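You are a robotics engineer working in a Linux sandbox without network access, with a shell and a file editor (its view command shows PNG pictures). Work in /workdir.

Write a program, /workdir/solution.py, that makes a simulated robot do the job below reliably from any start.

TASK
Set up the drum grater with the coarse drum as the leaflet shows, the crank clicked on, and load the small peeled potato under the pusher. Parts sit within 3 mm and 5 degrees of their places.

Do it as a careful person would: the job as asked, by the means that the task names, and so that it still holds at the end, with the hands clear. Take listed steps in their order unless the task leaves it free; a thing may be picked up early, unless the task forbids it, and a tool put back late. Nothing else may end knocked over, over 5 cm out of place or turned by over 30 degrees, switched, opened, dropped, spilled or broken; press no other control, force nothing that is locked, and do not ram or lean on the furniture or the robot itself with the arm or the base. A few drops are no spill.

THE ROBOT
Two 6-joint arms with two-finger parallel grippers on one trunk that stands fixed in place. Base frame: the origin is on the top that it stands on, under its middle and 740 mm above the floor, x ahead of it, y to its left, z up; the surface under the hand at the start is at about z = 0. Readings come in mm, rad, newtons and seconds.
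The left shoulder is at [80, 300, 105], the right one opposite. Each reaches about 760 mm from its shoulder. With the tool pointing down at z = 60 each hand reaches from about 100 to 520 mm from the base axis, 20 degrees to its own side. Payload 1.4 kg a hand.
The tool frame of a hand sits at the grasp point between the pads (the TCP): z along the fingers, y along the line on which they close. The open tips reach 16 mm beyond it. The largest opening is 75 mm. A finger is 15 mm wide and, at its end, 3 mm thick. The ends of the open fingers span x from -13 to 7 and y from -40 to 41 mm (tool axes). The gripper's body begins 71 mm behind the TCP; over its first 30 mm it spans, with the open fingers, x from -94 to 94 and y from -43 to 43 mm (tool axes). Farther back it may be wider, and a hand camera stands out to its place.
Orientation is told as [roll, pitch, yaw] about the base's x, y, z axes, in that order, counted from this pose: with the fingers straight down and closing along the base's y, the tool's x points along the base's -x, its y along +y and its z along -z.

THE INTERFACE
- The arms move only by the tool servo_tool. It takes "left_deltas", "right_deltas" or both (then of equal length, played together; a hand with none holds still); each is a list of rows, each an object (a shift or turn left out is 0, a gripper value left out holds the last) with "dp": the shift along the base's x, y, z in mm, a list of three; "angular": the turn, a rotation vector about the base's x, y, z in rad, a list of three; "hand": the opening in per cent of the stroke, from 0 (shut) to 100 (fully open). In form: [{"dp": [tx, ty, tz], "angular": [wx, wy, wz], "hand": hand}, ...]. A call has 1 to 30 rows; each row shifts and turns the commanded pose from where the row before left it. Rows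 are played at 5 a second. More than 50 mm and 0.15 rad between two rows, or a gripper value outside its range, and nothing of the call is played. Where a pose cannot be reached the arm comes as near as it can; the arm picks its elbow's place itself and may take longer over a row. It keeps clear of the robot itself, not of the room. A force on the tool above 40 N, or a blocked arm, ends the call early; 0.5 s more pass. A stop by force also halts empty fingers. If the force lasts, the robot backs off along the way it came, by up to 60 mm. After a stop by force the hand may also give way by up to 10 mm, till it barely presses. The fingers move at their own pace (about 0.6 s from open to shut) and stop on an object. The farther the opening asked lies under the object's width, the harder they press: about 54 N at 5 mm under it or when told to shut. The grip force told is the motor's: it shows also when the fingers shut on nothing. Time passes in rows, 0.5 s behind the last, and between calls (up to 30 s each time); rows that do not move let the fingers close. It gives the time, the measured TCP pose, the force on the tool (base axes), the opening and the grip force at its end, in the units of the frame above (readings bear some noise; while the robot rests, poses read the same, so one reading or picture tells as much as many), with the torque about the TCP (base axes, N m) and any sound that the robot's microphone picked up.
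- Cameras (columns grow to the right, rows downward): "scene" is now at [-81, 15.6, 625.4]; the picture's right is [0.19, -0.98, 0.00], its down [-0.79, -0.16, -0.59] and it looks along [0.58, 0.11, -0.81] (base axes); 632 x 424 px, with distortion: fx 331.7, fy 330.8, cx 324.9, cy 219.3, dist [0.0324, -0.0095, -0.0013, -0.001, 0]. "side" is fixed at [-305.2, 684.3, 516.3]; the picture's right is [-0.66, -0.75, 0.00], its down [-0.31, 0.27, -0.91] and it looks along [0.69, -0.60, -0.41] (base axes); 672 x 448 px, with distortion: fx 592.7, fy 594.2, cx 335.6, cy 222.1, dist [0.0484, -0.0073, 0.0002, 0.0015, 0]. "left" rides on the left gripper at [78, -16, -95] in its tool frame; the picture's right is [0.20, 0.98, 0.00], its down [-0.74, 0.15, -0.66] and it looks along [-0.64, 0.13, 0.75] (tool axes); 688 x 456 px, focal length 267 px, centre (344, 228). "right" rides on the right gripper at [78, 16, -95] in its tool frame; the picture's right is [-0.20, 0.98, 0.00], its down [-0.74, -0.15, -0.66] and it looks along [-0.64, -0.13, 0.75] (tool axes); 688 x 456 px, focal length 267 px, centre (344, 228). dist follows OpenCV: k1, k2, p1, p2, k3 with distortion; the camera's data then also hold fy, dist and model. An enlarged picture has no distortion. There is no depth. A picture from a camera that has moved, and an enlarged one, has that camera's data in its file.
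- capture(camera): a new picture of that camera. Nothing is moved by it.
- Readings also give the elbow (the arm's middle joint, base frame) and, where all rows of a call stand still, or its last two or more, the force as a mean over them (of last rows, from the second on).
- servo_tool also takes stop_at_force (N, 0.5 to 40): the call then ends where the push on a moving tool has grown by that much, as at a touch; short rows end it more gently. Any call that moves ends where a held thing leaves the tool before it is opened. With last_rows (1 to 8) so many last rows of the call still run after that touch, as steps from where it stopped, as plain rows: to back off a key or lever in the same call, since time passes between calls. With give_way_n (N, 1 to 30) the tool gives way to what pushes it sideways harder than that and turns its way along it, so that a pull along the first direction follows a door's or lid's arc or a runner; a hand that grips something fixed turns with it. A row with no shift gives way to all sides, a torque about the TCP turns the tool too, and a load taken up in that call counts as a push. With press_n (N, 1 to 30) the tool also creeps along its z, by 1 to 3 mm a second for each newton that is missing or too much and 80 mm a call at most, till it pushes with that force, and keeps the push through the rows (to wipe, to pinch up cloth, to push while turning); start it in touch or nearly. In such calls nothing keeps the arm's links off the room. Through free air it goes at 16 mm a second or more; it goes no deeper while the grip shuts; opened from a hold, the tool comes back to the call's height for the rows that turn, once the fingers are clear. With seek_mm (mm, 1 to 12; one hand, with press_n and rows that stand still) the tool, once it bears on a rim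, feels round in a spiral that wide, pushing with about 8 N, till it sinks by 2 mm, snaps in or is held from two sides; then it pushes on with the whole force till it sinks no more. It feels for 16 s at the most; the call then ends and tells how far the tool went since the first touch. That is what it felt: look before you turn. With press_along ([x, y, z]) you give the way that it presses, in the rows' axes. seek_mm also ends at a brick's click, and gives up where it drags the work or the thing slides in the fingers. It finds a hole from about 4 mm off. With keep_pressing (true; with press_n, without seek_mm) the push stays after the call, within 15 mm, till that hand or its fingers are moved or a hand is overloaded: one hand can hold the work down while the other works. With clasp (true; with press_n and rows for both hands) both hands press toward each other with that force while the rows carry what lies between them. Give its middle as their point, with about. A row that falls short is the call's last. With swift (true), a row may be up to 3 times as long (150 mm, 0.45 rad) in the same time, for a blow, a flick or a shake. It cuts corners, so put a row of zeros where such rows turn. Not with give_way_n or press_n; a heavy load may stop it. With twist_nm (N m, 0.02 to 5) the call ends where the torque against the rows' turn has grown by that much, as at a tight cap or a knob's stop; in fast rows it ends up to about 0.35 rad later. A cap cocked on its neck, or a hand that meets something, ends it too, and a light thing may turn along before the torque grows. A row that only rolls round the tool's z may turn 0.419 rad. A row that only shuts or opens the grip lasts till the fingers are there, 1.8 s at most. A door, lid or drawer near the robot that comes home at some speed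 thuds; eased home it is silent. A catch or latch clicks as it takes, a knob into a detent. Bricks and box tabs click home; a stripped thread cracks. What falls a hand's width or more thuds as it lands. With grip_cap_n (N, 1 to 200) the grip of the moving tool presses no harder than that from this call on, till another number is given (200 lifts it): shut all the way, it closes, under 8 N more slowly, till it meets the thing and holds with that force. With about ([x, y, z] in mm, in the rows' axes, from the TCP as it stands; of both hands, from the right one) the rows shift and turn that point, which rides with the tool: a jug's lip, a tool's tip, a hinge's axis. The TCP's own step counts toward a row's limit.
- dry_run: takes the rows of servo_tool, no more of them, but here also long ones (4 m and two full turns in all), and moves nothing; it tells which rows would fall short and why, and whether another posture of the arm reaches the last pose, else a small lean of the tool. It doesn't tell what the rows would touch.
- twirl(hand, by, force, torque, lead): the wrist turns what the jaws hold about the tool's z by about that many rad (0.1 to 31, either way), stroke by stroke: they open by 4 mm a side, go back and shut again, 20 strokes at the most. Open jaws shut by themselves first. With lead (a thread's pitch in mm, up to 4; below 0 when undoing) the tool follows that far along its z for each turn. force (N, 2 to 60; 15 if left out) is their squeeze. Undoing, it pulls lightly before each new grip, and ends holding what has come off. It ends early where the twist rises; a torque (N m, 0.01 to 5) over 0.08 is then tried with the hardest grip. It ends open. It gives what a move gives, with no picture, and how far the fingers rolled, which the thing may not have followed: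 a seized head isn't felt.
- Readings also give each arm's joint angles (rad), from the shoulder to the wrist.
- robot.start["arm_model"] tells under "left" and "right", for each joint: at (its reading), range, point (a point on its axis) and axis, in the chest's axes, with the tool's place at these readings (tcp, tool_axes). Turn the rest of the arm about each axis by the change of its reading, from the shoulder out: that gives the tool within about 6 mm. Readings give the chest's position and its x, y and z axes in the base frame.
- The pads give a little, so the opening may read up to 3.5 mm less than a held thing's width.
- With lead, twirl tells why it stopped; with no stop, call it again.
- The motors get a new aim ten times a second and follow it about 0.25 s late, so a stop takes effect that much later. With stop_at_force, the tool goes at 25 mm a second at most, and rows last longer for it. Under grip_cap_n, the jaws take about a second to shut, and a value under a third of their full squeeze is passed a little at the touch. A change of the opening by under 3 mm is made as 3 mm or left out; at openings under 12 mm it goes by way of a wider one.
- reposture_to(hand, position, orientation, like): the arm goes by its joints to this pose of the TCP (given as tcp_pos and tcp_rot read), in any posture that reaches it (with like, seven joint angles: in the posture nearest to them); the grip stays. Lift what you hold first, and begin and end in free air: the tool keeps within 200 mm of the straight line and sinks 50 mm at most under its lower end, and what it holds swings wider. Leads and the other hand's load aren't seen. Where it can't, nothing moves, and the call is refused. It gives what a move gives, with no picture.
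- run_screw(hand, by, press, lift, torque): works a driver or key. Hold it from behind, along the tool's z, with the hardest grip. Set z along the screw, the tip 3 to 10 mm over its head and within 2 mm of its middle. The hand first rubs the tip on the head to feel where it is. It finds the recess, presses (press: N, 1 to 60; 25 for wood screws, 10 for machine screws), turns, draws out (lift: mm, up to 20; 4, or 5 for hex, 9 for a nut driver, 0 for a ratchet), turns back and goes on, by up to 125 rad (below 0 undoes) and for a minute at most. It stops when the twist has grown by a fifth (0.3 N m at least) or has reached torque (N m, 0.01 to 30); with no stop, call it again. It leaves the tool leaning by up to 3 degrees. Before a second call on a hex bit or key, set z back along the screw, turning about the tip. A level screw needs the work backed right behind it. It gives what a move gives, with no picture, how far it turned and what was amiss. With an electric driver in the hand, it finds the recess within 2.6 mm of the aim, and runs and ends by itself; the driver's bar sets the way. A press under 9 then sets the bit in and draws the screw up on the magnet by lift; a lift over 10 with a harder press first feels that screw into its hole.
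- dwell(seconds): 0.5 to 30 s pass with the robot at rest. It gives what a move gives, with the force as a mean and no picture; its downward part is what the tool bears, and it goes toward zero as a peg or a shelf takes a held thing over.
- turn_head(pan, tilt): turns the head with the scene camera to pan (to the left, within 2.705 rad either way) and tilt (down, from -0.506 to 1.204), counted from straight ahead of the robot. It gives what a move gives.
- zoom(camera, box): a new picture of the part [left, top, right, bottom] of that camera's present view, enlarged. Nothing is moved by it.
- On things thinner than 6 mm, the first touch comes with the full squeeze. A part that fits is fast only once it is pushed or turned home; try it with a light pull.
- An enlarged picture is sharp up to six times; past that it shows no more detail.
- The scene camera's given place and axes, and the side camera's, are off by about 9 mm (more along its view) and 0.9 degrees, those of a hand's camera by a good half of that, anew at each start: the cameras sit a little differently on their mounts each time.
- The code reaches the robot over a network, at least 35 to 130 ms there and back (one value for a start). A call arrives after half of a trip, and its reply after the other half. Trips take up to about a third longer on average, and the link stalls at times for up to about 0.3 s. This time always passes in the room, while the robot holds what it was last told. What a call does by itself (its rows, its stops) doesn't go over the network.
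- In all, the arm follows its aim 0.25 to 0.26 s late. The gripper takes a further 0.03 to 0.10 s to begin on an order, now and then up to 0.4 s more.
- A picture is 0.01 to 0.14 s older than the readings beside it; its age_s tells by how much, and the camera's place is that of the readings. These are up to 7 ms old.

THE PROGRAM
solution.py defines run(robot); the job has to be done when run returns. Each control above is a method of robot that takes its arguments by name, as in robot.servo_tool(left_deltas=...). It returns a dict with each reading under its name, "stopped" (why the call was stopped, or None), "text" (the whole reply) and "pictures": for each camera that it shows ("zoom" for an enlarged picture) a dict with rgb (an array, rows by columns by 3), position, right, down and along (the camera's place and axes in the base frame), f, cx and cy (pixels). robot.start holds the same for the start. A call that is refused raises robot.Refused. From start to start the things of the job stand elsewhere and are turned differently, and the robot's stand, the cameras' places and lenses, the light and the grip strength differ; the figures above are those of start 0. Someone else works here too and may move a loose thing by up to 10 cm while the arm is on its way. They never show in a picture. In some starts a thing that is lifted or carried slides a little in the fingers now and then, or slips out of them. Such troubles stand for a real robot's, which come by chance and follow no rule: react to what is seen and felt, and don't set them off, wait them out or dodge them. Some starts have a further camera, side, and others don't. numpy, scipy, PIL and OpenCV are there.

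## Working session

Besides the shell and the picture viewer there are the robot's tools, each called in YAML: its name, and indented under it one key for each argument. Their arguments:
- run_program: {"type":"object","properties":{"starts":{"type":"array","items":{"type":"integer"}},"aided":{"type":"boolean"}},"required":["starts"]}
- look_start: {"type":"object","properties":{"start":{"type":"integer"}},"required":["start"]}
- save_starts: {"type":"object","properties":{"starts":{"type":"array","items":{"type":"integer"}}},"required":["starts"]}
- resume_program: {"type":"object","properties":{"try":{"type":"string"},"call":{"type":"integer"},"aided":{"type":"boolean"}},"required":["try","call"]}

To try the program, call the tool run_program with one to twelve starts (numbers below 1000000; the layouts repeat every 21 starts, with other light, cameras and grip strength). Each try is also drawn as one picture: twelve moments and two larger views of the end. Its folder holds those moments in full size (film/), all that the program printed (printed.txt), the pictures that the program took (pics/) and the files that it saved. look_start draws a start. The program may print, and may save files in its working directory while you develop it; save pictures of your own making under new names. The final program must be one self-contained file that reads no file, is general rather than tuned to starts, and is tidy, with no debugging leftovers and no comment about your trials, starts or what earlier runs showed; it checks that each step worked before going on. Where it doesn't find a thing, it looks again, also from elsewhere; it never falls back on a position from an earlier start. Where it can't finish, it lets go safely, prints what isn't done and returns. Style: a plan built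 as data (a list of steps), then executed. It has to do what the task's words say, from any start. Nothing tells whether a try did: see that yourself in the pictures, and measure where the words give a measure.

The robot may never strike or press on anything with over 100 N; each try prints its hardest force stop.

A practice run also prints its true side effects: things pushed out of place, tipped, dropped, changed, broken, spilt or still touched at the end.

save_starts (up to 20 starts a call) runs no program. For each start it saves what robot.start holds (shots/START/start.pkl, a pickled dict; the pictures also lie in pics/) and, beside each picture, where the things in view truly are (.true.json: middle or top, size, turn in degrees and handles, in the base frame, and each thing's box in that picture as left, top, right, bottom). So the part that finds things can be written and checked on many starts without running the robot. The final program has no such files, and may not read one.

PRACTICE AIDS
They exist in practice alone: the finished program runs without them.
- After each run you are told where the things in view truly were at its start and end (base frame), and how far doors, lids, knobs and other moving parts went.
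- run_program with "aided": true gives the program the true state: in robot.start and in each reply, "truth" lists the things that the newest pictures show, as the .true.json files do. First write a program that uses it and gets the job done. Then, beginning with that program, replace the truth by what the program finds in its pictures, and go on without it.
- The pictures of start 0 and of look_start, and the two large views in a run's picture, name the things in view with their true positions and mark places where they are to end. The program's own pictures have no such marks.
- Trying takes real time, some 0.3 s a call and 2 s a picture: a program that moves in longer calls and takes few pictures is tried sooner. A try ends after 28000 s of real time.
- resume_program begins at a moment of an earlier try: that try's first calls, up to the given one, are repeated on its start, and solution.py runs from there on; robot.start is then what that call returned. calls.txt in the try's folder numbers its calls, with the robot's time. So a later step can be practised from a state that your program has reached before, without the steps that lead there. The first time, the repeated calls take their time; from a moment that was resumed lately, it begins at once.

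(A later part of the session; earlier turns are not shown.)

```bash
cd /workdir; cat src/d_view.py src/e_fit.py src/f_space.py
```

```text
# ----------------------------------------------------------------------------
# Pictures, and fitting shapes to them
# ----------------------------------------------------------------------------

DIRECTIONS = 8


def ramp(value, low, high):
    return np.clip((value - low) / (high - low), 0, 1)


def camera_pose(picture):
    return frame(picture['position'], picture['along'], picture['down'])


def sample(image, points):
    points = points.astype(np.float32).reshape(len(points), -1, 2)
    return cv2.remap(image, points, None, cv2.INTER_LINEAR)


class View:
    """A picture without distortion, tied to the frame of its camera."""

    def __init__(self, camera, picture, white=None):
        rgb = np.asarray(picture['rgb'])
        self.camera, self.f = camera, float(picture['f'])
        self.middle = np.array([picture['cx'], picture['cy']], float) - 0.5
        self.size = np.array(rgb.shape[1::-1])
        if 'dist' in picture:
            K = np.array([[self.f, 0, self.middle[0]], [0, self.f, self.middle[1]], [0, 0, 1]])
            lens = K * [[1, 1, 1], [1, picture['fy'] / self.f, 1], [1, 1, 1]]
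            maps = cv2.initUndistortRectifyMap(lens, np.asarray(picture['dist'], float), None, K,
                                               tuple(self.size), cv2.CV_32FC1)
            rgb = cv2.remap(rgb, *maps, cv2.INTER_CUBIC, borderMode=cv2.BORDER_REPLICATE)
        self.rgb = rgb
        smooth = cv2.GaussianBlur(rgb.astype(np.float32), (0, 0), 0.7)
        self.white = self.find_white(smooth) if white is None else white
        level = 110 * np.log(smooth + 60)
        self.slopes = [cv2.Scharr(level, cv2.CV_32F, *d, scale=1 / 32) for d in ((1, 0), (0, 1))]
        self.colours = self.classify(smooth / self.white)
        self.maps = {}

    @staticmethod
    def find_white(rgb):
        """The colour cast, from the pale surfaces in the picture."""
        flat = rgb[::4, ::4].reshape(-1, 3)
        top, low = flat.max(1), flat.min(1)
        pale = flat[(low > 0.7 * top) & (top > 90) & (top < 248)]
        cast = np.median(pale / pale.mean(1, keepdims=True), 0) if len(pale) > 200 else np.ones(3)
        return cast.astype(np.float32)

    @staticmethod
    def classify(rgb):
        """For each of COLOURS, how well each pixel matches it, from 0 to 1."""
        r, g, b = cv2.split(rgb + 6)
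        top = np.maximum(np.maximum(r, g), b)
        tint = 1 - np.minimum(np.minimum(r, g), b) / top
        green = ramp(g / r, 1.06, 1.2) * ramp(g / b, 0.98, 1.08)
        red = ramp(r / g, 1.45, 1.9) * ramp(b / g, 0.66, 0.8)
        cream = ramp(tint, 0.36, 0.24) * ramp(top, 45, 75) * (1 - green)
        yellow = ramp(b / g, 0.5, 0.38) * ramp(g / r, 0.66, 0.74)
        black = ramp(top, 125, 90) * ramp(tint, 0.36, 0.24) * (1 - green)
        wood = ramp(r / g, 1.15, 1.25) * ramp(b / g, 0.88, 0.78) * (1 - yellow)
        potato = ramp(b / g, 0.86, 0.76) * ramp(g / r, 0.82, 0.88) * ramp(g / r, 1.12, 1.04) * (1 - yellow)
        return [green, red, cream, 1 - np.maximum(green, red), yellow, black, wood, potato]

    def pixels(self, local):
        return self.middle + self.f * local[..., :2] / np.maximum(local[..., 2:], 1.0)

    def project(self, points):
        return self.pixels(apply(inv(self.camera.T), points))

    def inside(self, pixels, border=3):
        return ((pixels >= border) & (pixels < self.size - 1 - border)).all(-1)

    def rays(self, pixels):
        local = np.concatenate([(pixels - self.middle) / self.f, np.ones(pixels.shape[:-1] + (1,))], -1)
        return local @ self.camera.T[:3, :3].T

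    def on_level(self, pixels, z):
        """Where the rays through these pixels come down to the height z."""
        eye, rays = self.camera.T[:3, 3], self.rays(np.asarray(pixels, float))
        return eye + rays * (z - eye[2]) / np.minimum(rays[..., 2:], -1e-3)

    @staticmethod
    def sharpness(gx, gy, nx, ny):
        """The picture's slope across a line, less its slope along the line."""
        across = np.sqrt(((gx * nx + gy * ny) ** 2).sum(-1))
        return across, np.maximum(across - 1.5 * np.sqrt(((gy * nx - gx * ny) ** 2).sum(-1)), 0)

    def search_maps(self, shrink):
        """Maps of edges by direction, then of colours, at a smaller size."""
        if shrink not in self.maps:
            size = tuple(-(-self.size // shrink))
            maps = []
            for a in np.arange(DIRECTIONS) * math.pi / DIRECTIONS:
                edge = self.sharpness(*self.slopes, math.cos(a), math.sin(a))[1]
                edge = cv2.dilate(edge * edge / (edge * edge + 9), np.ones((shrink | 1,) * 2, np.uint8))
                edge = cv2.resize(edge, size, interpolation=cv2.INTER_AREA)
                maps.append(cv2.GaussianBlur(edge, (0, 0), 0.7) - 0.5 * cv2.GaussianBlur(edge, (0, 0), 4))
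            self.maps[shrink] = maps + [cv2.resize(c, size, interpolation=cv2.INTER_AREA) for c in self.colours]
        return self.maps[shrink]


class Trace:
    """The points on a thing's lines that a view should show."""

    def __init__(self, view, thing, others=(), count=400, border=3):
        shape, T = thing.shape, thing.T
        eye = view.camera.T[:3, 3]
        own_eye = apply(inv(T), eye)
        edge, t, outline = shape.lines(own_eye, count)
        own = shape.on_edges(edge, t)
        to_camera = inv(view.camera.T) @ T
        local = apply(to_camera, own)
        keep = np.flatnonzero((local[:, 2] > 15) & view.inside(view.pixels(local), border))
        keep = keep[~shape.hides(own_eye, own[keep])]
        self.unhidden = len(keep)
        keep = keep[~hidden_by([o for o in others if o is not thing], eye, apply(T, own[keep]))]
        self.view, self.thing, self.share = view, thing, len(keep) / count
        self.edge, self.t, self.outline, self.own = edge[keep], t[keep], outline[keep], own[keep]
        self.colour = shape.colours[self.edge]
        a, b, n1, n2 = shape.edges[self.edge].transpose(1, 0, 2)
        local = local[keep]
        self.pixels = view.pixels(local)
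        along = unit(view.pixels(local + 0.1 * unit(b - a) @ to_camera[:3, :3].T) - self.pixels)
        outward = view.pixels(local + 0.1 * (n1 + n2) @ to_camera[:3, :3].T) - self.pixels
        normal = along[:, ::-1] * [1, -1]
        self.normal = normal * np.where((normal * outward).sum(1) < 0, -1, 1)[:, None]
        self.scale = view.f / local[:, 2]

    def __len__(self):
        return len(self.edge)

    def now(self):
        return self.view.project(apply(self.thing.T, self.own))

    def colour_at(self, pixels):
        out = np.zeros(pixels.shape[:-1], np.float32)
        for c in np.unique(self.colour):
            mine = self.colour == c
            out[mine] = sample(self.view.colours[c], pixels[mine]).reshape(out[mine].shape)
        return out

    def find_edges(self, reach, most=4):
        """Looks along the normals for edges: their offsets, and how good they are."""
        steps = np.arange(-reach - 1, reach + 2)
        line = self.pixels[:, None] + steps[:, None] * self.normal[:, None]
        aside = self.normal[:, None, ::-1] * [1.5, -1.5]
        gx, gy = (sum(sample(s, line + k * aside) for k in (-1, 0, 1)) / 3 for s in self.view.slopes)
        slope, clean = self.view.sharpness(gx, gy, self.normal[:, :1, None], self.normal[:, 1:, None])
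        inner = self.colour_at(line - 2.2 * self.normal[:, None])
        outer = self.colour_at(line + 2.2 * self.normal[:, None])
        match = np.where(self.outline[:, None], inner, np.maximum(inner, outer))
        good = clean ** 2 / (clean ** 2 + 4) * (0.25 + 0.75 * match)
        before, here, after = slope[:, :-2], slope[:, 1:-1], slope[:, 2:]
        good = np.where((here > before) & (here >= after), good[:, 1:-1], 0)
        place = steps[1:-1] + 0.5 * (after - before) / np.maximum(2 * here - before - after, 1e-6)
        best = np.argsort(-good, 1)[:, :most]
        self.good = np.take_along_axis(good, best, 1)
        self.offsets = np.where(self.good > 0, np.take_along_axis(place, best, 1), 1e3)

    def weigh(self, moved, spread):
        """For points moved along their normals: how far off their edges lie, and how surely."""
        miss = self.offsets - moved[..., None]
        w = self.good * np.exp(-0.5 * (miss / spread) ** 2)
        total = w.sum(-1)
        return (w * miss).sum(-1) / (total + 1e-9), total / (total + 0.15)
def slack(mm, degrees):
    """How far a pose may be off: standard deviations along and about three axes."""
    return np.diag(np.concatenate([np.broadcast_to(mm, 3), np.broadcast_to(degrees, 3) * DEG]))


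def level_slack(mm, degrees):
    return slack((mm, mm, 0), (0, 0, degrees))


def match_template(maps, layers, pixels, weights, low, span):
    """Sums the maps under a set of points for every shift from low to low + span."""
    total = np.zeros(span[::-1], np.float32)
    height, width = maps[0].shape
    for layer, (x, y), weight in zip(layers, (np.rint(pixels).astype(int) + low).tolist(), weights):
        x0, y0, x1, y1 = max(x, 0), max(y, 0), min(x + span[0], width), min(y + span[1], height)
        if x0 < x1 and y0 < y1:
            total[y0 - y:y1 - y, x0 - x:x1 - x] += weight * maps[layer][y0:y1, x0:x1]
    return total


def template(trace, shrink):
    """Points to match for a trace: (index in the trace, layer, offset in pixels, weight)."""
    index = np.arange(len(trace))
    direction = np.arctan2(trace.normal[:, 1], trace.normal[:, 0]) / math.pi * DIRECTIONS
    tinted = index[trace.outline & (trace.colour != COLOURS.index('steel'))][::2]
    return (np.concatenate([index, tinted]),
            np.concatenate([np.rint(direction).astype(int) % DIRECTIONS, DIRECTIONS + trace.colour[tinted]]),
            np.concatenate([0 * trace.normal, -(1.5 + shrink) * trace.normal[tinted]]),
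            np.concatenate([np.full(len(index), 1 / len(index)), np.full(len(tinted), 0.4 / max(len(tinted), 1))]))


class Fit:
    """Moves frames, each within its slack, till the things' lines lie on the pictures' edges."""

    def __init__(self, slacks, scenery):
        self.scenery, self.free, count = scenery, {}, 0
        for f, S in slacks.items():
            S = S[:, np.abs(S).sum(0) > 0]
            self.free[f] = f.local, S, slice(count, count + S.shape[1])
            count += S.shape[1]
        self.u, self.information = np.zeros(count), np.eye(count)
        self.pairs, self.support = [], {}

    def set(self, u):
        self.u = u
        for f, (start, S, part) in self.free.items():
            f.local = nudged(start, S @ u[part])

    def motion(self, points, thing, observer):
        """How points on a thing move against an observer, by the unknowns."""
        out = np.zeros((len(points), 3, len(self.u)))
        for sign, lineage in ((1, thing.lineage()), (-1, observer.lineage())):
            for f in lineage:
                if f in self.free:
                    _, S, part = self.free[f]
                    R = f.parent.T[:3, :3] if f.parent else np.eye(3)
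                    swing = np.cross((R @ S[3:]).T, (points - f.T[:3, 3])[:, None])
                    out[:, :, part] += sign * (R @ S[:3] + swing.transpose(0, 2, 1))
        return out

    def flow(self, trace):
        """How a trace's pixels move by the unknowns."""
        camera = trace.view.camera
        points = apply(trace.thing.T, trace.own)
        local = apply(inv(camera.T), points)
        moves = camera.T[:3, :3].T @ self.motion(points, trace.thing, camera)
        return trace.scale[:, None, None] * (moves[:, :2] - (local[:, :2] / local[:, 2:])[..., None] * moves[:, 2:])

    def doubt(self, thing, observer, own_points):
        """The standard deviation, in mm, of the worst known of these points of a thing."""
        moves = self.motion(apply(thing.T, own_points), thing, observer)
        return math.sqrt(np.linalg.eigvalsh(moves @ np.linalg.inv(self.information) @ moves.transpose(0, 2, 1)).max())

    def scan(self, trace, most=3):
        """The best few coarse matches of a trace within what is still unknown."""
        root = np.linalg.cholesky(np.linalg.inv(self.information))
        flow = self.flow(trace) @ root
        drift = flow.mean(0)
        spread = drift @ drift.T + np.eye(2)
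        to_shift = drift.T @ np.linalg.inv(spread)
        bend = ((flow - drift) @ (np.eye(len(self.u)) - to_shift @ drift)).reshape(-1, len(self.u))
        _, size, modes = np.linalg.svd(bend, full_matrices=False)
        size, modes = size[:4] / math.sqrt(len(trace)), modes[:4]
        window = np.minimum(3 * np.sqrt(np.diag(spread)), 260)
        if window.max() < 5 and size[0] < 1.5:
            return [self.u]
        shrink = int(np.clip(max(window.max() / 28, size[0] / 2.5), 1, max(1, np.ptp(trace.pixels, axis=0).max() / 36)))
        step = 1.3 * shrink / np.maximum(size, 1e-3)
        while np.prod(2 * np.floor(2.6 / step) + 1) > 140:
            step *= 1.15
        reach = np.ceil(window / shrink).astype(int)
        shifts = shrink * np.stack(np.meshgrid(*(np.arange(-r, r + 1) for r in reach)), -1)
        far = np.einsum('...i,ij,...j', shifts, np.linalg.inv(spread), shifts)
        index, layers, offsets, weights = template(trace, shrink)
        found = []
        for amounts in itertools.product(*(np.arange(-(2.6 // s), 2.6 // s + 1) * s for s in step)):
            if np.linalg.norm(amounts) < 3:
                v = modes.T @ amounts
                pixels = ((trace.pixels + flow @ v)[index] + offsets + 0.5) / shrink - 0.5
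                score = match_template(trace.view.search_maps(shrink), layers, pixels, weights, -reach, 2 * reach + 1)
                score = score - 0.008 * (far + v @ v)
                for _ in range(2):
                    at = np.unravel_index(score.argmax(), score.shape)
                    found.append((score[at], v + to_shift @ shifts[at]))
                    score = np.where(np.abs(shifts - shifts[at]).max(-1) < 3 * shrink, -1, score)
        chosen = []
        for _, v in sorted(found, key=lambda item: -item[0]):
            if all(np.sqrt(((flow @ (v - w)) ** 2).sum(1).mean()) > 2.5 * shrink for w in chosen):
                chosen.append(v)
                if len(chosen) == most:
                    break
        return [self.u + root @ v for v in chosen]

    def polish(self, pairs, mean, information, spreads, count=300):
        """Settles on the nearest edges; gives the information after it and each pair's support.

        Each match has two more unknowns of its own: the thing may show a little swollen or scaled.
        """
        known, size = len(self.u), len(self.u) + 2 * len(pairs)
        prior, support = np.eye(size), dict.fromkeys(pairs, 0.0)
        prior[:known, :known] = information
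        for spread in spreads:
            terms = []
            for k, (view, thing) in enumerate(pairs):
                trace = Trace(view, thing, self.scenery, count)
                if len(trace) >= 8:
                    trace.find_edges(int(2.5 * spread + 2))
                    rough = ROUGHNESS.get(thing.name, 0.1) * trace.scale
                    rows = np.zeros((len(trace), size))
                    rows[:, :known] = np.einsum('ni,nij->nj', trace.normal, self.flow(trace))
                    rows[:, known + 2 * k] = trace.outline * np.hypot(0.3, rough)
                    rows[:, known + 2 * k + 1] = 0.003 * (trace.normal * (trace.pixels - trace.pixels.mean(0))).sum(1)
                    terms.append((trace, rows, rough, min(1, 40 / len(trace)) / (0.3 ** 2 + rough ** 2)))
            step, away = np.zeros(size), np.append(mean - self.u, np.zeros(size - known))
            for width in spread * np.array([1, 1, 1, 0.8, 0.8, 0.65, 0.65]):
                total, pull = prior.copy(), prior @ (away - step)
                for trace, rows, rough, worth in terms:
                    miss, sure = trace.weigh(rows @ step, np.maximum(width, rough)[:, None])
                    weighted = rows.T * (sure * worth / max(1, width))
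                    total += weighted @ rows
                    pull += weighted @ miss
                step = step + np.linalg.solve(total, pull)
            self.set(self.u + step[:known])
            for trace, rows, rough, _ in terms:
                miss = (trace.offsets - (rows @ step)[:, None]) / np.maximum(0.9, 0.2 * trace.scale + rough)[:, None]
                support[trace.view, trace.thing] = float((trace.good * np.exp(-0.5 * miss ** 2)).max(1).mean())
        return np.linalg.inv(np.linalg.inv(total)[:known, :known]), support

    def lock(self, view, thing, needed=0.3):
        """Finds a thing in a view, and keeps the match if enough of its lines are there."""
        trace = Trace(view, thing, self.scenery, 110)
        if len(trace) < 14:
            return False
        mean, results = self.u, []
        for start in self.scan(trace):
            self.set(start)
            information, support = self.polish([(view, thing)], mean, self.information, (4, 2, 1.2), 200)
            off = self.u - mean
            results.append((support[view, thing] - 0.004 * off @ self.information @ off, self.u, information))
        score, u, information = max(results, key=lambda result: result[0])
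        self.support[view, thing] = score
        self.set(u if score >= needed else mean)
        if score >= needed:
            self.information = information
            self.pairs.append((view, thing))
        return score >= needed

    def finish(self):
        """Settles all matches together."""
        count = len(self.u)
        self.information, support = self.polish(self.pairs, np.zeros(count), np.eye(count), (1.6, 1.0), 500)
        self.support.update(support)
# ----------------------------------------------------------------------------
# Keeping clear of things, and finding ways between them
# ----------------------------------------------------------------------------

JOINT_REACH = np.array([450, 480, 400, 260, 200, 130.0])
FAR = 45.0


def clearance(points, obstacles, radii=0.0):
    """The least clearance of each set of points from the table and the obstacles."""
    flat = points.reshape(-1, 3)
    reach = FAR + np.max(radii)
    height = np.minimum(flat[:, 2], reach)
    for thing in obstacles:
        height = np.minimum(height, thing.shape.height_over(apply(inv(thing.T), flat), reach))
    return (height.reshape(points.shape[:-1]) - radii).min(-1)


class Space:
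    """The postures of one arm, with a given opening and load, among obstacles."""

    def __init__(self, side, opening, obstacles, load=np.zeros((0, 3))):
        self.side, self.obstacles = side, obstacles
        self.points = np.concatenate([*hand_skin(side, round(opening)), load])
        self.random = np.random.default_rng(1)

    def clearance(self, q):
        points, links = apply(forward(self.side, q), self.points), link_centres(self.side, q)
        own = np.linalg.norm(points[:, ::3, None] - links[:, None, :5], axis=-1) - LINK_RADII[:5]
        others = [o for o in self.obstacles if o.name != self.side + ' plate']
        return np.minimum.reduce([clearance(points, self.obstacles), own.min((1, 2)) + 10,
                                  clearance(links[:, 1:], others, LINK_RADII[1:]) + 5])

    def route(self, start, goal, margins=(38, 26, 16)):
        """Postures to pass through from start to goal, or None."""
        ends = np.array([start, goal])
        room = self.clearance(ends) - 2

        def length(a, b):
            return np.linalg.norm((b - a) * JOINT_REACH, axis=-1)

        def is_free(a, b):
            q = np.linspace(a, b, int(length(a, b) / 16) + 2)
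            needed = np.minimum(margin, (room + 0.2 * length(ends, q[:, None])).min(1))
            return all((self.clearance(q[k::4]) >= needed[k::4]).all() for k in range(min(4, len(q))))

        def grow(tree, target, most):
            k = int(np.argmin(length(np.array([q for q, _ in tree]), target)))
            for share in (1, 0.5, 0.2):
                t = min(1, share * most / (length(tree[k][0], target) + 1e-9))
                q = tree[k][0] + t * (target - tree[k][0])
                if is_free(tree[k][0], q):
                    tree.append((q, k))
                    return q
            return None

        def branch(tree):
            k, out = len(tree) - 1, []
            while k is not None:
                out.append(tree[k][0])
                k = tree[k][1]
            return out

        for margin in margins:
            if is_free(start, goal):
                return [goal]
            trees = [(start, None)], [(goal, None)]
            for n in range(160):
                target = start + self.random.uniform(-0.2, 1.2, 6) * (goal - start)
                target += self.random.normal((0, -0.25, -0.15, -0.1, 0, 0), (0.25, 0.35, 0.35, 0.4, 0.35, 0.4))
                target = np.clip(target, Q_LOW + (0.1, 0.6, 0.7, 0.1, 0.3, 0.1), Q_HIGH - (0.1, 0.3, 0.3, 0.1, 0.3, 0.1))
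                new = grow(trees[n % 2], target, 260)
                met = None if new is None else grow(trees[1 - n % 2], new, 3000)
                if met is not None and np.allclose(met, new):
                    path = branch(trees[0])[::-1] + branch(trees[1])[1:]
                    return self.shorten(path, is_free)[1:]
        return None

    def shorten(self, path, is_free):
        for attempt in range(14):
            k = 0
            while k + 2 < len(path) and attempt % 6 == 0:
                if is_free(path[k], path[k + 2]):
                    del path[k + 1]
                else:
                    k += 1
            if len(path) > 2:
                k = self.random.integers(1, len(path) - 1)
                q = path[k] + self.random.uniform(0, 0.7, 6) * ((path[k - 1] + path[k + 1]) / 2 - path[k])
                if is_free(path[k - 1], q) and is_free(q, path[k + 1]):
                    path[k] = q
        return path
```

```bash
cd /workdir; cat src/g_arm.py src/i_grasp.py
```

```text
# ----------------------------------------------------------------------------
# Moving the arms
# ----------------------------------------------------------------------------

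LOG = []  # DEV
STROKE = 75.0
STIFFNESS = np.array([80e3, 80e3, 80e3, 10e3, 10e3, 10e3])      # N mm per rad
DEAD_BAND = np.array([0.007, 0.013, 0.012, 0.015, 0.013, 0.008])  # rad, to either side
LASTING_ERROR, PASSING_ERROR = 1.1 * DEG, 0.35 * DEG              # of a joint's reading
NO_WRENCH = np.zeros(6)


class Trouble(Exception):
    """Something went wrong that another go may mend."""


def wrench_at(hand, point, force, torque=(0, 0, 0)):
    """A force at a point and a torque, as a wrench about the tool."""
    return np.concatenate([force, np.cross(point - hand[:3, 3], force) + torque])


class Arm:
    """One arm: where it truly is, and the aims that bring its soft, sticky joints elsewhere."""

    def __init__(self, side, reply):
        self.side, self.held = side, None
        self.hand, self.links = Frame(side + ' hand'), Frame(side + ' arm')
        self.camera = Frame(side, camera_mount(side), parent=self.hand)
        self.aim = self.read = inverse(side, read_pose(reply, side))[0]
        self.band, self.heading, self.trust = DEAD_BAND.copy(), np.zeros(6), 0.0
        self.errors = np.zeros(12)
        self.spread = np.diag(np.repeat([LASTING_ERROR, PASSING_ERROR], 6) ** 2)
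        self.update(reply)

    @property
    def offset(self):
        return self.errors[:6] + self.errors[6:]

    @property
    def q(self):
        return self.read + self.offset

    def update(self, reply):
        read = inverse(self.side, read_pose(reply, self.side))[0]
        keep = np.concatenate([np.ones(6), np.full(6, math.exp(-np.linalg.norm(read - self.read) / 0.7))])
        self.errors = keep * self.errors
        self.spread = np.outer(keep, keep) * self.spread + np.diag((1 - keep ** 2) * PASSING_ERROR ** 2)
        self.read, self.opening = read, float(np.clip(reply[self.side + '_opening'], 0, STROKE))
        self.force = np.array(reply[self.side + '_ft_force'])
        self.place()

    def place(self):
        both = np.hstack([np.eye(6), np.eye(6)])
        self.root = np.linalg.cholesky(both @ self.spread @ both.T + np.eye(6) * (0.04 * DEG) ** 2)
        self.hand.local, self.hand.shape = forward(self.side, self.q), hand_shape(self.side, round(self.opening))
        self.hand.slack = jacobian(self.side, self.q) @ self.root
        self.links.shape = Balls(link_centres(self.side, self.q), LINK_RADII)

    def learn(self, u, covariance):
        """Takes in what a picture has told about the hand's pose, in units of its slack."""
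        gain = self.spread @ np.vstack([np.eye(6), np.eye(6)]) @ np.linalg.inv(self.root).T
        self.errors = self.errors + gain @ u
        self.spread = self.spread - gain @ (np.eye(6) - covariance) @ gain.T
        self.place()

    def solve(self, T):
        q, room = inverse(self.side, T)
        if np.min(room) < 0:
            raise Trouble('the %s hand cannot reach there' % self.side)
        return q

    def load(self):
        """The wrench that bears what the hand holds."""
        if self.held is None:
            return NO_WRENCH
        return wrench_at(self.hand.T, self.held.centre, WEIGHTS[self.held.name] * Z)

    def rows(self, postures, wrench):
        """Rows that lead through the postures, aiming past the joints' friction."""
        wrench = wrench + self.load()
        last, aim, rows = self.q, forward(self.side, self.aim), []
        self.run = np.zeros(6)
        for q in postures:
            change, last = q - last, q
            heading = np.where(np.abs(change) > 2e-4, np.sign(change), self.heading)
            self.run = np.where(heading == self.heading, self.run, 0) + np.abs(change)
            self.heading = heading
            self.bend = jacobian(self.side, q).T @ wrench / STIFFNESS
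            self.aim = np.clip(q - self.offset + self.band * heading + self.bend, Q_LOW, Q_HIGH)
            step = step_to(aim, forward(self.side, self.aim))
            count = int(max(np.linalg.norm(step[:3]) / 49, np.linalg.norm(step[3:]) / 0.147)) + 1
            rows += [{'dp': (step[:3] / count).tolist(), 'angular': (step[3:] / count).tolist()}] * count
            aim = forward(self.side, self.aim)
        return rows

    def adapt(self):
        """Learns from where a move through free air has left the joints."""
        miss = np.where(self.run > 0.004, self.aim - self.bend - self.band * self.heading - self.read, 0)
        self.aim = self.aim - (0.8 - 0.5 * self.trust) * miss
        self.band = np.clip(self.band + 0.08 * self.trust * miss * self.heading, 0.4 * DEAD_BAND, 2 * DEAD_BAND)
        self.trust += 0.5 * (1 - self.trust)

    def lose_aim(self):
        """After a stop, the aim lies about where the arm is."""
        self.aim, self.bend, self.heading, self.trust = self.read, np.zeros(6), np.zeros(6), 0.0

    def along_joints(self, goal, pace=1.0):
        """Postures on the straight way in joint space, slow at both ends."""
        poses = forward(self.side, np.linspace(self.q, goal, 9))
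        mm, rad = 8 * np.max([gap(A, B) for A, B in zip(poses, poses[1:])], 0)
        count = int(1.5 * max(mm / 40, rad / 0.12) / pace) + 2
        t = np.arange(1, count + 1) / count
        return self.q + (3 * t ** 2 - 2 * t ** 3)[:, None] * (goal - self.q)

    def along_line(self, T, stride=8.0):
        """Postures on the straight way to a pose of the hand."""
        step = step_to(self.hand.T, T)
        count = int(max(np.linalg.norm(step[:3]) / stride, np.linalg.norm(step[3:]) * 180 / stride)) + 1
        return self.solve(np.array([nudged(self.hand.T, step * k / count) for k in range(1, count + 1)]))


class Body:
    """Both arms, and the calls that move them."""

    def __init__(self, robot):
        self.robot, self.heard = robot, ''
        self.arms = {side: Arm(side, robot.start) for side in SIDE}

    def note(self, reply):
        for arm in self.arms.values():
            arm.update(reply)
        self.heard += ''.join(line for line in reply['text'].splitlines() if 'sound' in line or 'heard' in line)
        return reply

    def play(self, paths, wrenches=None):
        """Plays postures for one arm or both; with wrenches the arms are taken to be in touch."""
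        rows = {arm: arm.rows(path, (wrenches or {}).get(arm, NO_WRENCH)) for arm, path in paths.items()}
        count = max(map(len, rows.values()))
        for first in range(0, count, 30):
            reply = self.note(self.robot.servo_tool(**{
                arm.side + '_deltas': (own + [{}] * (count - len(own)))[first:first + 30]
                for arm, own in rows.items()}))
            cut = re.search(r'.*(stopped|out of reach|short by).*', reply['text'])
            if cut or reply['stopped']:
                for arm in rows:
                    arm.lose_aim()
                raise Trouble('a move ended early: %s' % (reply['stopped'] or cut.group(0)))
        for arm in paths if wrenches is None else ():
            arm.adapt()

    def line(self, arm, T, stride=8.0):
        self.play({arm: arm.along_line(T, stride)})

    def settle(self, arm, T, point=(0, 0, 0), within=0.8):
        """Goes to a pose, and mends it till the given point of the hand's frame lies right."""
        self.line(arm, T, 5)
        for _ in range(6):
            if np.linalg.norm(apply(T, point) - apply(arm.hand.T, point)) < within and gap(arm.hand.T, T)[1] < DEG:
                break
            self.line(arm, T, 5)

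    def advance(self, arm, goal, way, lead, limit, blend):
        """Feels its way along a line toward a pose, pushing harder while it sticks; gives how far short it ends.

        lead is the point of the hand's frame that pushes, limit(distance) the hardest push at a
        distance from the goal, and blend(distance) how much of its drift off the line is mended.
        """
        force, stuck = 0.0, 0
        while stuck < 2:
            tip = apply(arm.hand.T, lead)
            left = way @ (apply(goal, lead) - tip)
            if left < 0.4:
                break
            stride = min(left + 0.5, 3.5 if force or left < 10 else 6)
            drift = step_to(arm.hand.T @ pose(lead), shifted(goal, -left * way) @ pose(lead))
            T = shifted(nudged(arm.hand.T @ pose(lead), blend(left) * drift), stride * way) @ pose(-lead)
            self.play({arm: arm.along_line(T, 3)}, {arm: wrench_at(T, apply(T, lead), force * way)})
            moved = way @ (apply(arm.hand.T, lead) - tip)
            LOG.append('%.1f/%.0f/%.0f' % (left, force, -arm.force @ way))  # DEV
            stuck = stuck + 1 if moved < 0.25 * stride and force >= limit(left) else 0
            if moved < 0.4 * stride:
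                force += max(1.0, 0.35 * force)
            elif moved > 1.1 * stride:
                force = max(0.0, 0.6 * force - 0.5)
            force = min(force, limit(left))
        return way @ (apply(goal, lead) - apply(arm.hand.T, lead))

    def drag(self, arm, poses, wrench, free, most):
        """Leads a thing that drags through poses, pulling along the free axes as much as it lags."""
        wrench = wrench.copy()
        for T in poses:
            self.play({arm: arm.along_line(T, 6)}, {arm: wrench})
            J = jacobian(arm.side, arm.q)
            give = (J / STIFFNESS @ J.T)[np.ix_(free, free)]
            lag = step_to(arm.hand.T, T)[free]
            wrench[free] = np.clip(wrench[free] + 0.5 * np.linalg.solve(give, lag), -most, most)
            LOG.append(str(np.round(lag * [1, 1, 57][:len(lag)])) + str(np.round(wrench[free])))  # DEV

    def relax(self, arm, wrench=NO_WRENCH):
        """Takes the tension out of an arm that is in touch."""
        arm.heading = np.zeros(6)
        self.play({arm: [arm.q, arm.q]}, {arm: wrench})

    def fingers(self, arms, opening, force=200):
        rows = [{'hand': float(np.clip(100 * opening / STROKE, 0, 100))}, {}, {}]
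        self.note(self.robot.servo_tool(**{arm.side + '_deltas': rows for arm in arms}, grip_cap_n=force))
# ----------------------------------------------------------------------------
# Choosing how to hold a part
# ----------------------------------------------------------------------------

# Where a part ends on another and the way it goes there; how far from home it is clear of the other,
# first touches it, and is let go; its point that touches first; and the hardest push while it is held (N).
Seat = collections.namedtuple('Seat', 'on local way clear touch short lead push')
SEATS = {
    'bowl': Seat('base', pose(at(-36, 0, 13.8)), -Z, 8, 4, 0, at(), 3),
    'housing': Seat('base', pose(at(45, 0, 80)), -Z, 24, 24, 0, at(), 14),
    'pin': Seat('housing', pose(at(0, -41.4, 12.1), rot(math.pi / 2 * Z)), Y, 57, 57, 18, at(74), 6),
    'drum': Seat('housing', pose(at(-50.3, 0, 62)), X, 99, 76, 12, at(84), 6),
    'crank': Seat('housing', pose(at(41, 0, 62)), -X, 16, 16, 0, at(), 4),
    'potato': Seat('housing', pose(at(0, 0, 109)), -Z, 68, 62, 58, at(), 2),
    'pusher': Seat('housing', pose(at(0, 0, 129.5)), -Z, 27, 27, 0, at(), 3),
}


def spins(axis, step, span=360):
    return np.array([turn(a * DEG * axis) for a in range(0, span, step)])


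def round_pinches(point, axis, width, depths, step=30):
    return [(point, T[:3, :3] @ np.roll(axis, 1), width, depths) for T in spins(axis, step, 180)]


# Turns that leave a part as it is.
TURNS = {'bowl': spins(Z, 15), 'pin': spins(X, 10), 'drum': spins(X, 10), 'pusher': spins(Z, 180),
         'potato': np.concatenate([spins(X, 15), turn(math.pi * Z) @ spins(X, 15)])}
# Where a part can be pinched: the point, the line of closing, the width, and how far toward the tips it lies.
PINCHES = {
    'base': [(at(45, 0, 66), X, 49.4, (-4,)), (at(45, 0, 66), Y, 47.4, (-4,))],
    'bowl': [(at(48, 0, 36), unit((1, 0, -0.14)), 2, (0,))],
    'housing': [(at(z=z), across, width, (-4, 3)) for z in (110, 125, 140) for across, width in ((X, 58), (Y, 54))]
    + [(at(x, 0, 62), Y, 63.4, (0,)) for x in (-22, 0, 22)],
    'pin': [(at(9), Y, 18, (4, 7))],
    'drum': [(at(4), Y, 59, (1, 5)), (at(45), Y, 52.6, (3,))],
    'crank': round_pinches(at(44, 0, -52), X, 21.8, (5, 8), 15),
    'potato': [(at(), Y, 42, (6,)), (at(), X, 46, (6,))],
    'pusher': round_pinches(at(z=69), Z, 29.6, (0, 4), 15)
    + [(at(z=26), X, 49.2, (2,)), (at(z=26), Y, 45.4, (2,))],
}
# The directions that may point up when a part is set down.
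STEADY = {'bowl': [Z], 'housing': [Z, X], 'pin': [at(-0.1, 0, 1)], 'drum': [X], 'crank': [Y, -Y], 'potato': [Z],
          'pusher': [Z]}
SPARE = {'bowl': 26, 'base': 26, 'pin': 16, 'crank': 14}    # how much wider than the part the fingers open
# Where the fingertips push a part home, and their opening.
PUSHES = {'pin': (at(), 0), 'drum': (at(), 49), 'crank': (at(24), 0), 'housing': (at(z=156), 47), 'pusher': (at(z=74), 0)}
LIFT, STAND_OFF, REGRASP = 45.0, 18.0, 9.0
# A hand's pose in a part's frame, with how far behind it the hand is well clear of the part.
Grip = collections.namedtuple('Grip', 'local point width opening back cost')


def hand_gap(side, opening, G, shape):
    """How clear a hand at G stays of a shape."""
    points = np.concatenate(hand_skin(side, opening))
    return min(shape.height_over(apply(G, points), 12).min(),
               hand_shape(side, opening).height_over(apply(inv(G), shape.skin(6)), 12).min())


@functools.lru_cache(maxsize=None)
def grips(name, side):
    """The ways in which a hand can close on a part, as poses in the part's frame."""
    shape, found = SHAPES[name], []
    for point, across, width, depths in PINCHES[name]:
        opening, first = int(min(STROKE, width + SPARE.get(name, 20))), unit(np.cross(across, (0.6, 0.8, 0) if across[2] ** 2 > 0.5 else Z))
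        for T, sign, depth in itertools.product(spins(across, 10), (1, -1), depths):
            G = frame(point, T[:3, :3] @ first, sign * across) @ pose(at(1.5 - 0.3 * depth, 0, -depth))
            if hand_gap(side, int(width + 3), G, shape) > -0.6 and all(
                    hand_gap(side, opening, G @ pose(-back * Z), shape) > 4 for back in (-3, 20, 40)):
                x, y, z = apply(inv(G), shape.skin(6)).T
                nearest = (z + np.maximum(0, -x - 4))[(x < 20) & (np.abs(y) < opening / 2 + 20)].min()
                found.append(Grip(G, point, width, opening, max(48, 34 - nearest), 0.1 * max(depth, 0)))
    return found


@functools.lru_cache(maxsize=None)
def pushes(name, side):
    """The ways in which the fingertips can bear on a part to push it home."""
    (point, opening), seat = PUSHES[name], SEATS[name]
    way, found = seat.way @ seat.local[:3, :3], []
    straight = frame(at(), way, Y)
    rolls = spins(Z, {'crank': 15, 'housing': 90, 'pusher': 15}.get(name, 360))
    corners = Shape(*finger_solids(opening)).corners
    for roll, ahead, aside in itertools.product(rolls, range(-30, 61, 10), range(-45, 46, 15) if opening == 0 else [0]):
        G = straight @ roll @ turn(-ahead * DEG * Y) @ turn(aside * DEG * X)
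        placed = apply(G, corners)
        leading = placed[placed @ way > (placed @ way).max() - 0.5]
        G = shifted(G, point - (leading.min(0) + leading.max(0)) / 2)
        if all(hand_gap(side, opening, shifted(G, -back * way), SHAPES[name]) > 0.6 * back for back in (2, 8)):
            found.append(Grip(G, point, opening, opening, 40, 5 * (1 - G[:3, 2] @ way)))
    return found


def prospects(side, name, ways, poses, travel, obstacles, strict=1.0):
    """The cost of each way to hold a part at each of its poses, where it also has to travel straight."""
    H = poses[:, None] @ np.array([way.local for way in ways])
    stops = np.array([H, H @ np.array([pose(-way.back * Z) for way in ways]), shifted(H, travel)])
    q, room = inverse(side, stops)
    room = room.min(0)
    lever = poses[:, None, :3, :3] @ np.array([SHAPES[name].centre - way.point for way in ways])[..., None]
    twist = WEIGHTS[name] * np.abs((np.cross(lever[..., 0], Z) * H[..., :3, 1]).sum(-1))
    cost = np.where(room > 0.07 * strict, 0.15 / np.maximum(room, 0.01) + twist / 40, np.inf)
    cost += np.array([way.cost for way in ways])
    openings = np.array([way.opening for way in ways])
    others = [o for o in obstacles if o.name != side + ' plate']
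    for opening in np.unique(openings):
        fingers, rest = hand_skin(side, int(opening))
        fingers = fingers - 1.5 * Z
        for k, points, least in ((0, rest, 6), (0, fingers, 2), (0, None, 8), (1, rest, 6), (1, fingers, 3),
                                 (2, rest, 6), (2, None, 8)):
            open_ = np.isfinite(cost) & (openings == opening)
            if open_.any():
                clear = (clearance(link_centres(side, q[k][open_])[:, 1:], others, LINK_RADII[1:]) if points is None
                         else clearance(apply(stops[k][open_], points), obstacles))
                cost[open_] += np.where(clear > least * strict, 0.8 * least / np.maximum(clear, 0.1), np.inf)
    return cost


def variants(name, T):
    return T @ TURNS.get(name, np.eye(4)[None])


def goals(name, parent_pose):
    """The poses at which a part may be let go on its seat, their costs, and the way back from them."""
    seat = SEATS[name]
    way = parent_pose[:3, :3] @ seat.way
    T = shifted(parent_pose @ seat.local, -seat.short * way)
    back = -(seat.clear - seat.short + STAND_OFF) * way
    if name == 'crank':
        angles = np.arange(-110, 111, 10) * DEG
        return np.array([T @ turn(a * X) for a in angles]), np.abs(angles), back
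    if name == 'potato':
        angles = np.arange(-90, 90, 30) * DEG
        return (np.concatenate([variants(name, T @ turn(a * Z)) for a in angles]),
                np.repeat(np.abs(angles), len(TURNS[name])), back)
    return variants(name, T), np.zeros(len(variants(name, T))), back


def choose(thing, parent_pose, obstacles, spots):
    """The arm and grip for the first leg of a part's way to its seat, and where that leg ends if not there.

    Where no grip suits both ends, the part is set down on the way, twice at the most.
    """
    name, ways = thing.name, {side: grips(thing.name, side) for side in SIDE}
    starts, (ends, extra, back) = variants(name, thing.T), goals(name, parent_pose)
    first = {s: prospects(s, name, ways[s], starts, LIFT * Z, obstacles[s]) for s in SIDE}
    last = {s: (prospects(s, name, ways[s], ends, back, obstacles[s]) + extra[:, None]).min(0) for s in SIDE}
    onward, via = dict(last), {}
    if min((first[s] + last[s]).min() for s in SIDE) > 2 * REGRASP:
        rests = np.array([variants(name, resting(thing.shape, up, spot, yaw * DEG))[::3] for spot in spots()
                          for up in STEADY[name] for yaw in range(0, 360, 20 if name != 'bowl' else 360)])
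        between = {s: prospects(s, name, ways[s], rests.reshape(-1, 4, 4), LIFT * Z, obstacles[s])
                   .reshape(*rests.shape[:2], -1) for s in SIDE if len(rests)}
        for _ in range(2 if between else 0):
            after = np.min([(between[s] + onward[s]).min((1, 2)) for s in SIDE], 0) + REGRASP
            via = {s: (between[s] + after[:, None, None]).reshape(-1, len(ways[s])) for s in SIDE}
            onward = {s: np.minimum(last[s], via[s].min(0)) for s in SIDE}
    side = min(SIDE, key=lambda s: (first[s] + onward[s]).min())
    total = first[side] + onward[side]
    if not np.isfinite(total.min()):
        raise Trouble('no hand can bring the %s to its place' % name)
    start, k = np.unravel_index(total.argmin(), total.shape)
    rest = None if last[side][k] <= onward[side][k] else rests.reshape(-1, 4, 4)[via[side][:, k].argmin()]
    LOG.append(np.round((first[side].min(), first[side][start, k], onward[side][k]), 1))  # DEV
    return side, ways[side][k], starts[start], rest
```

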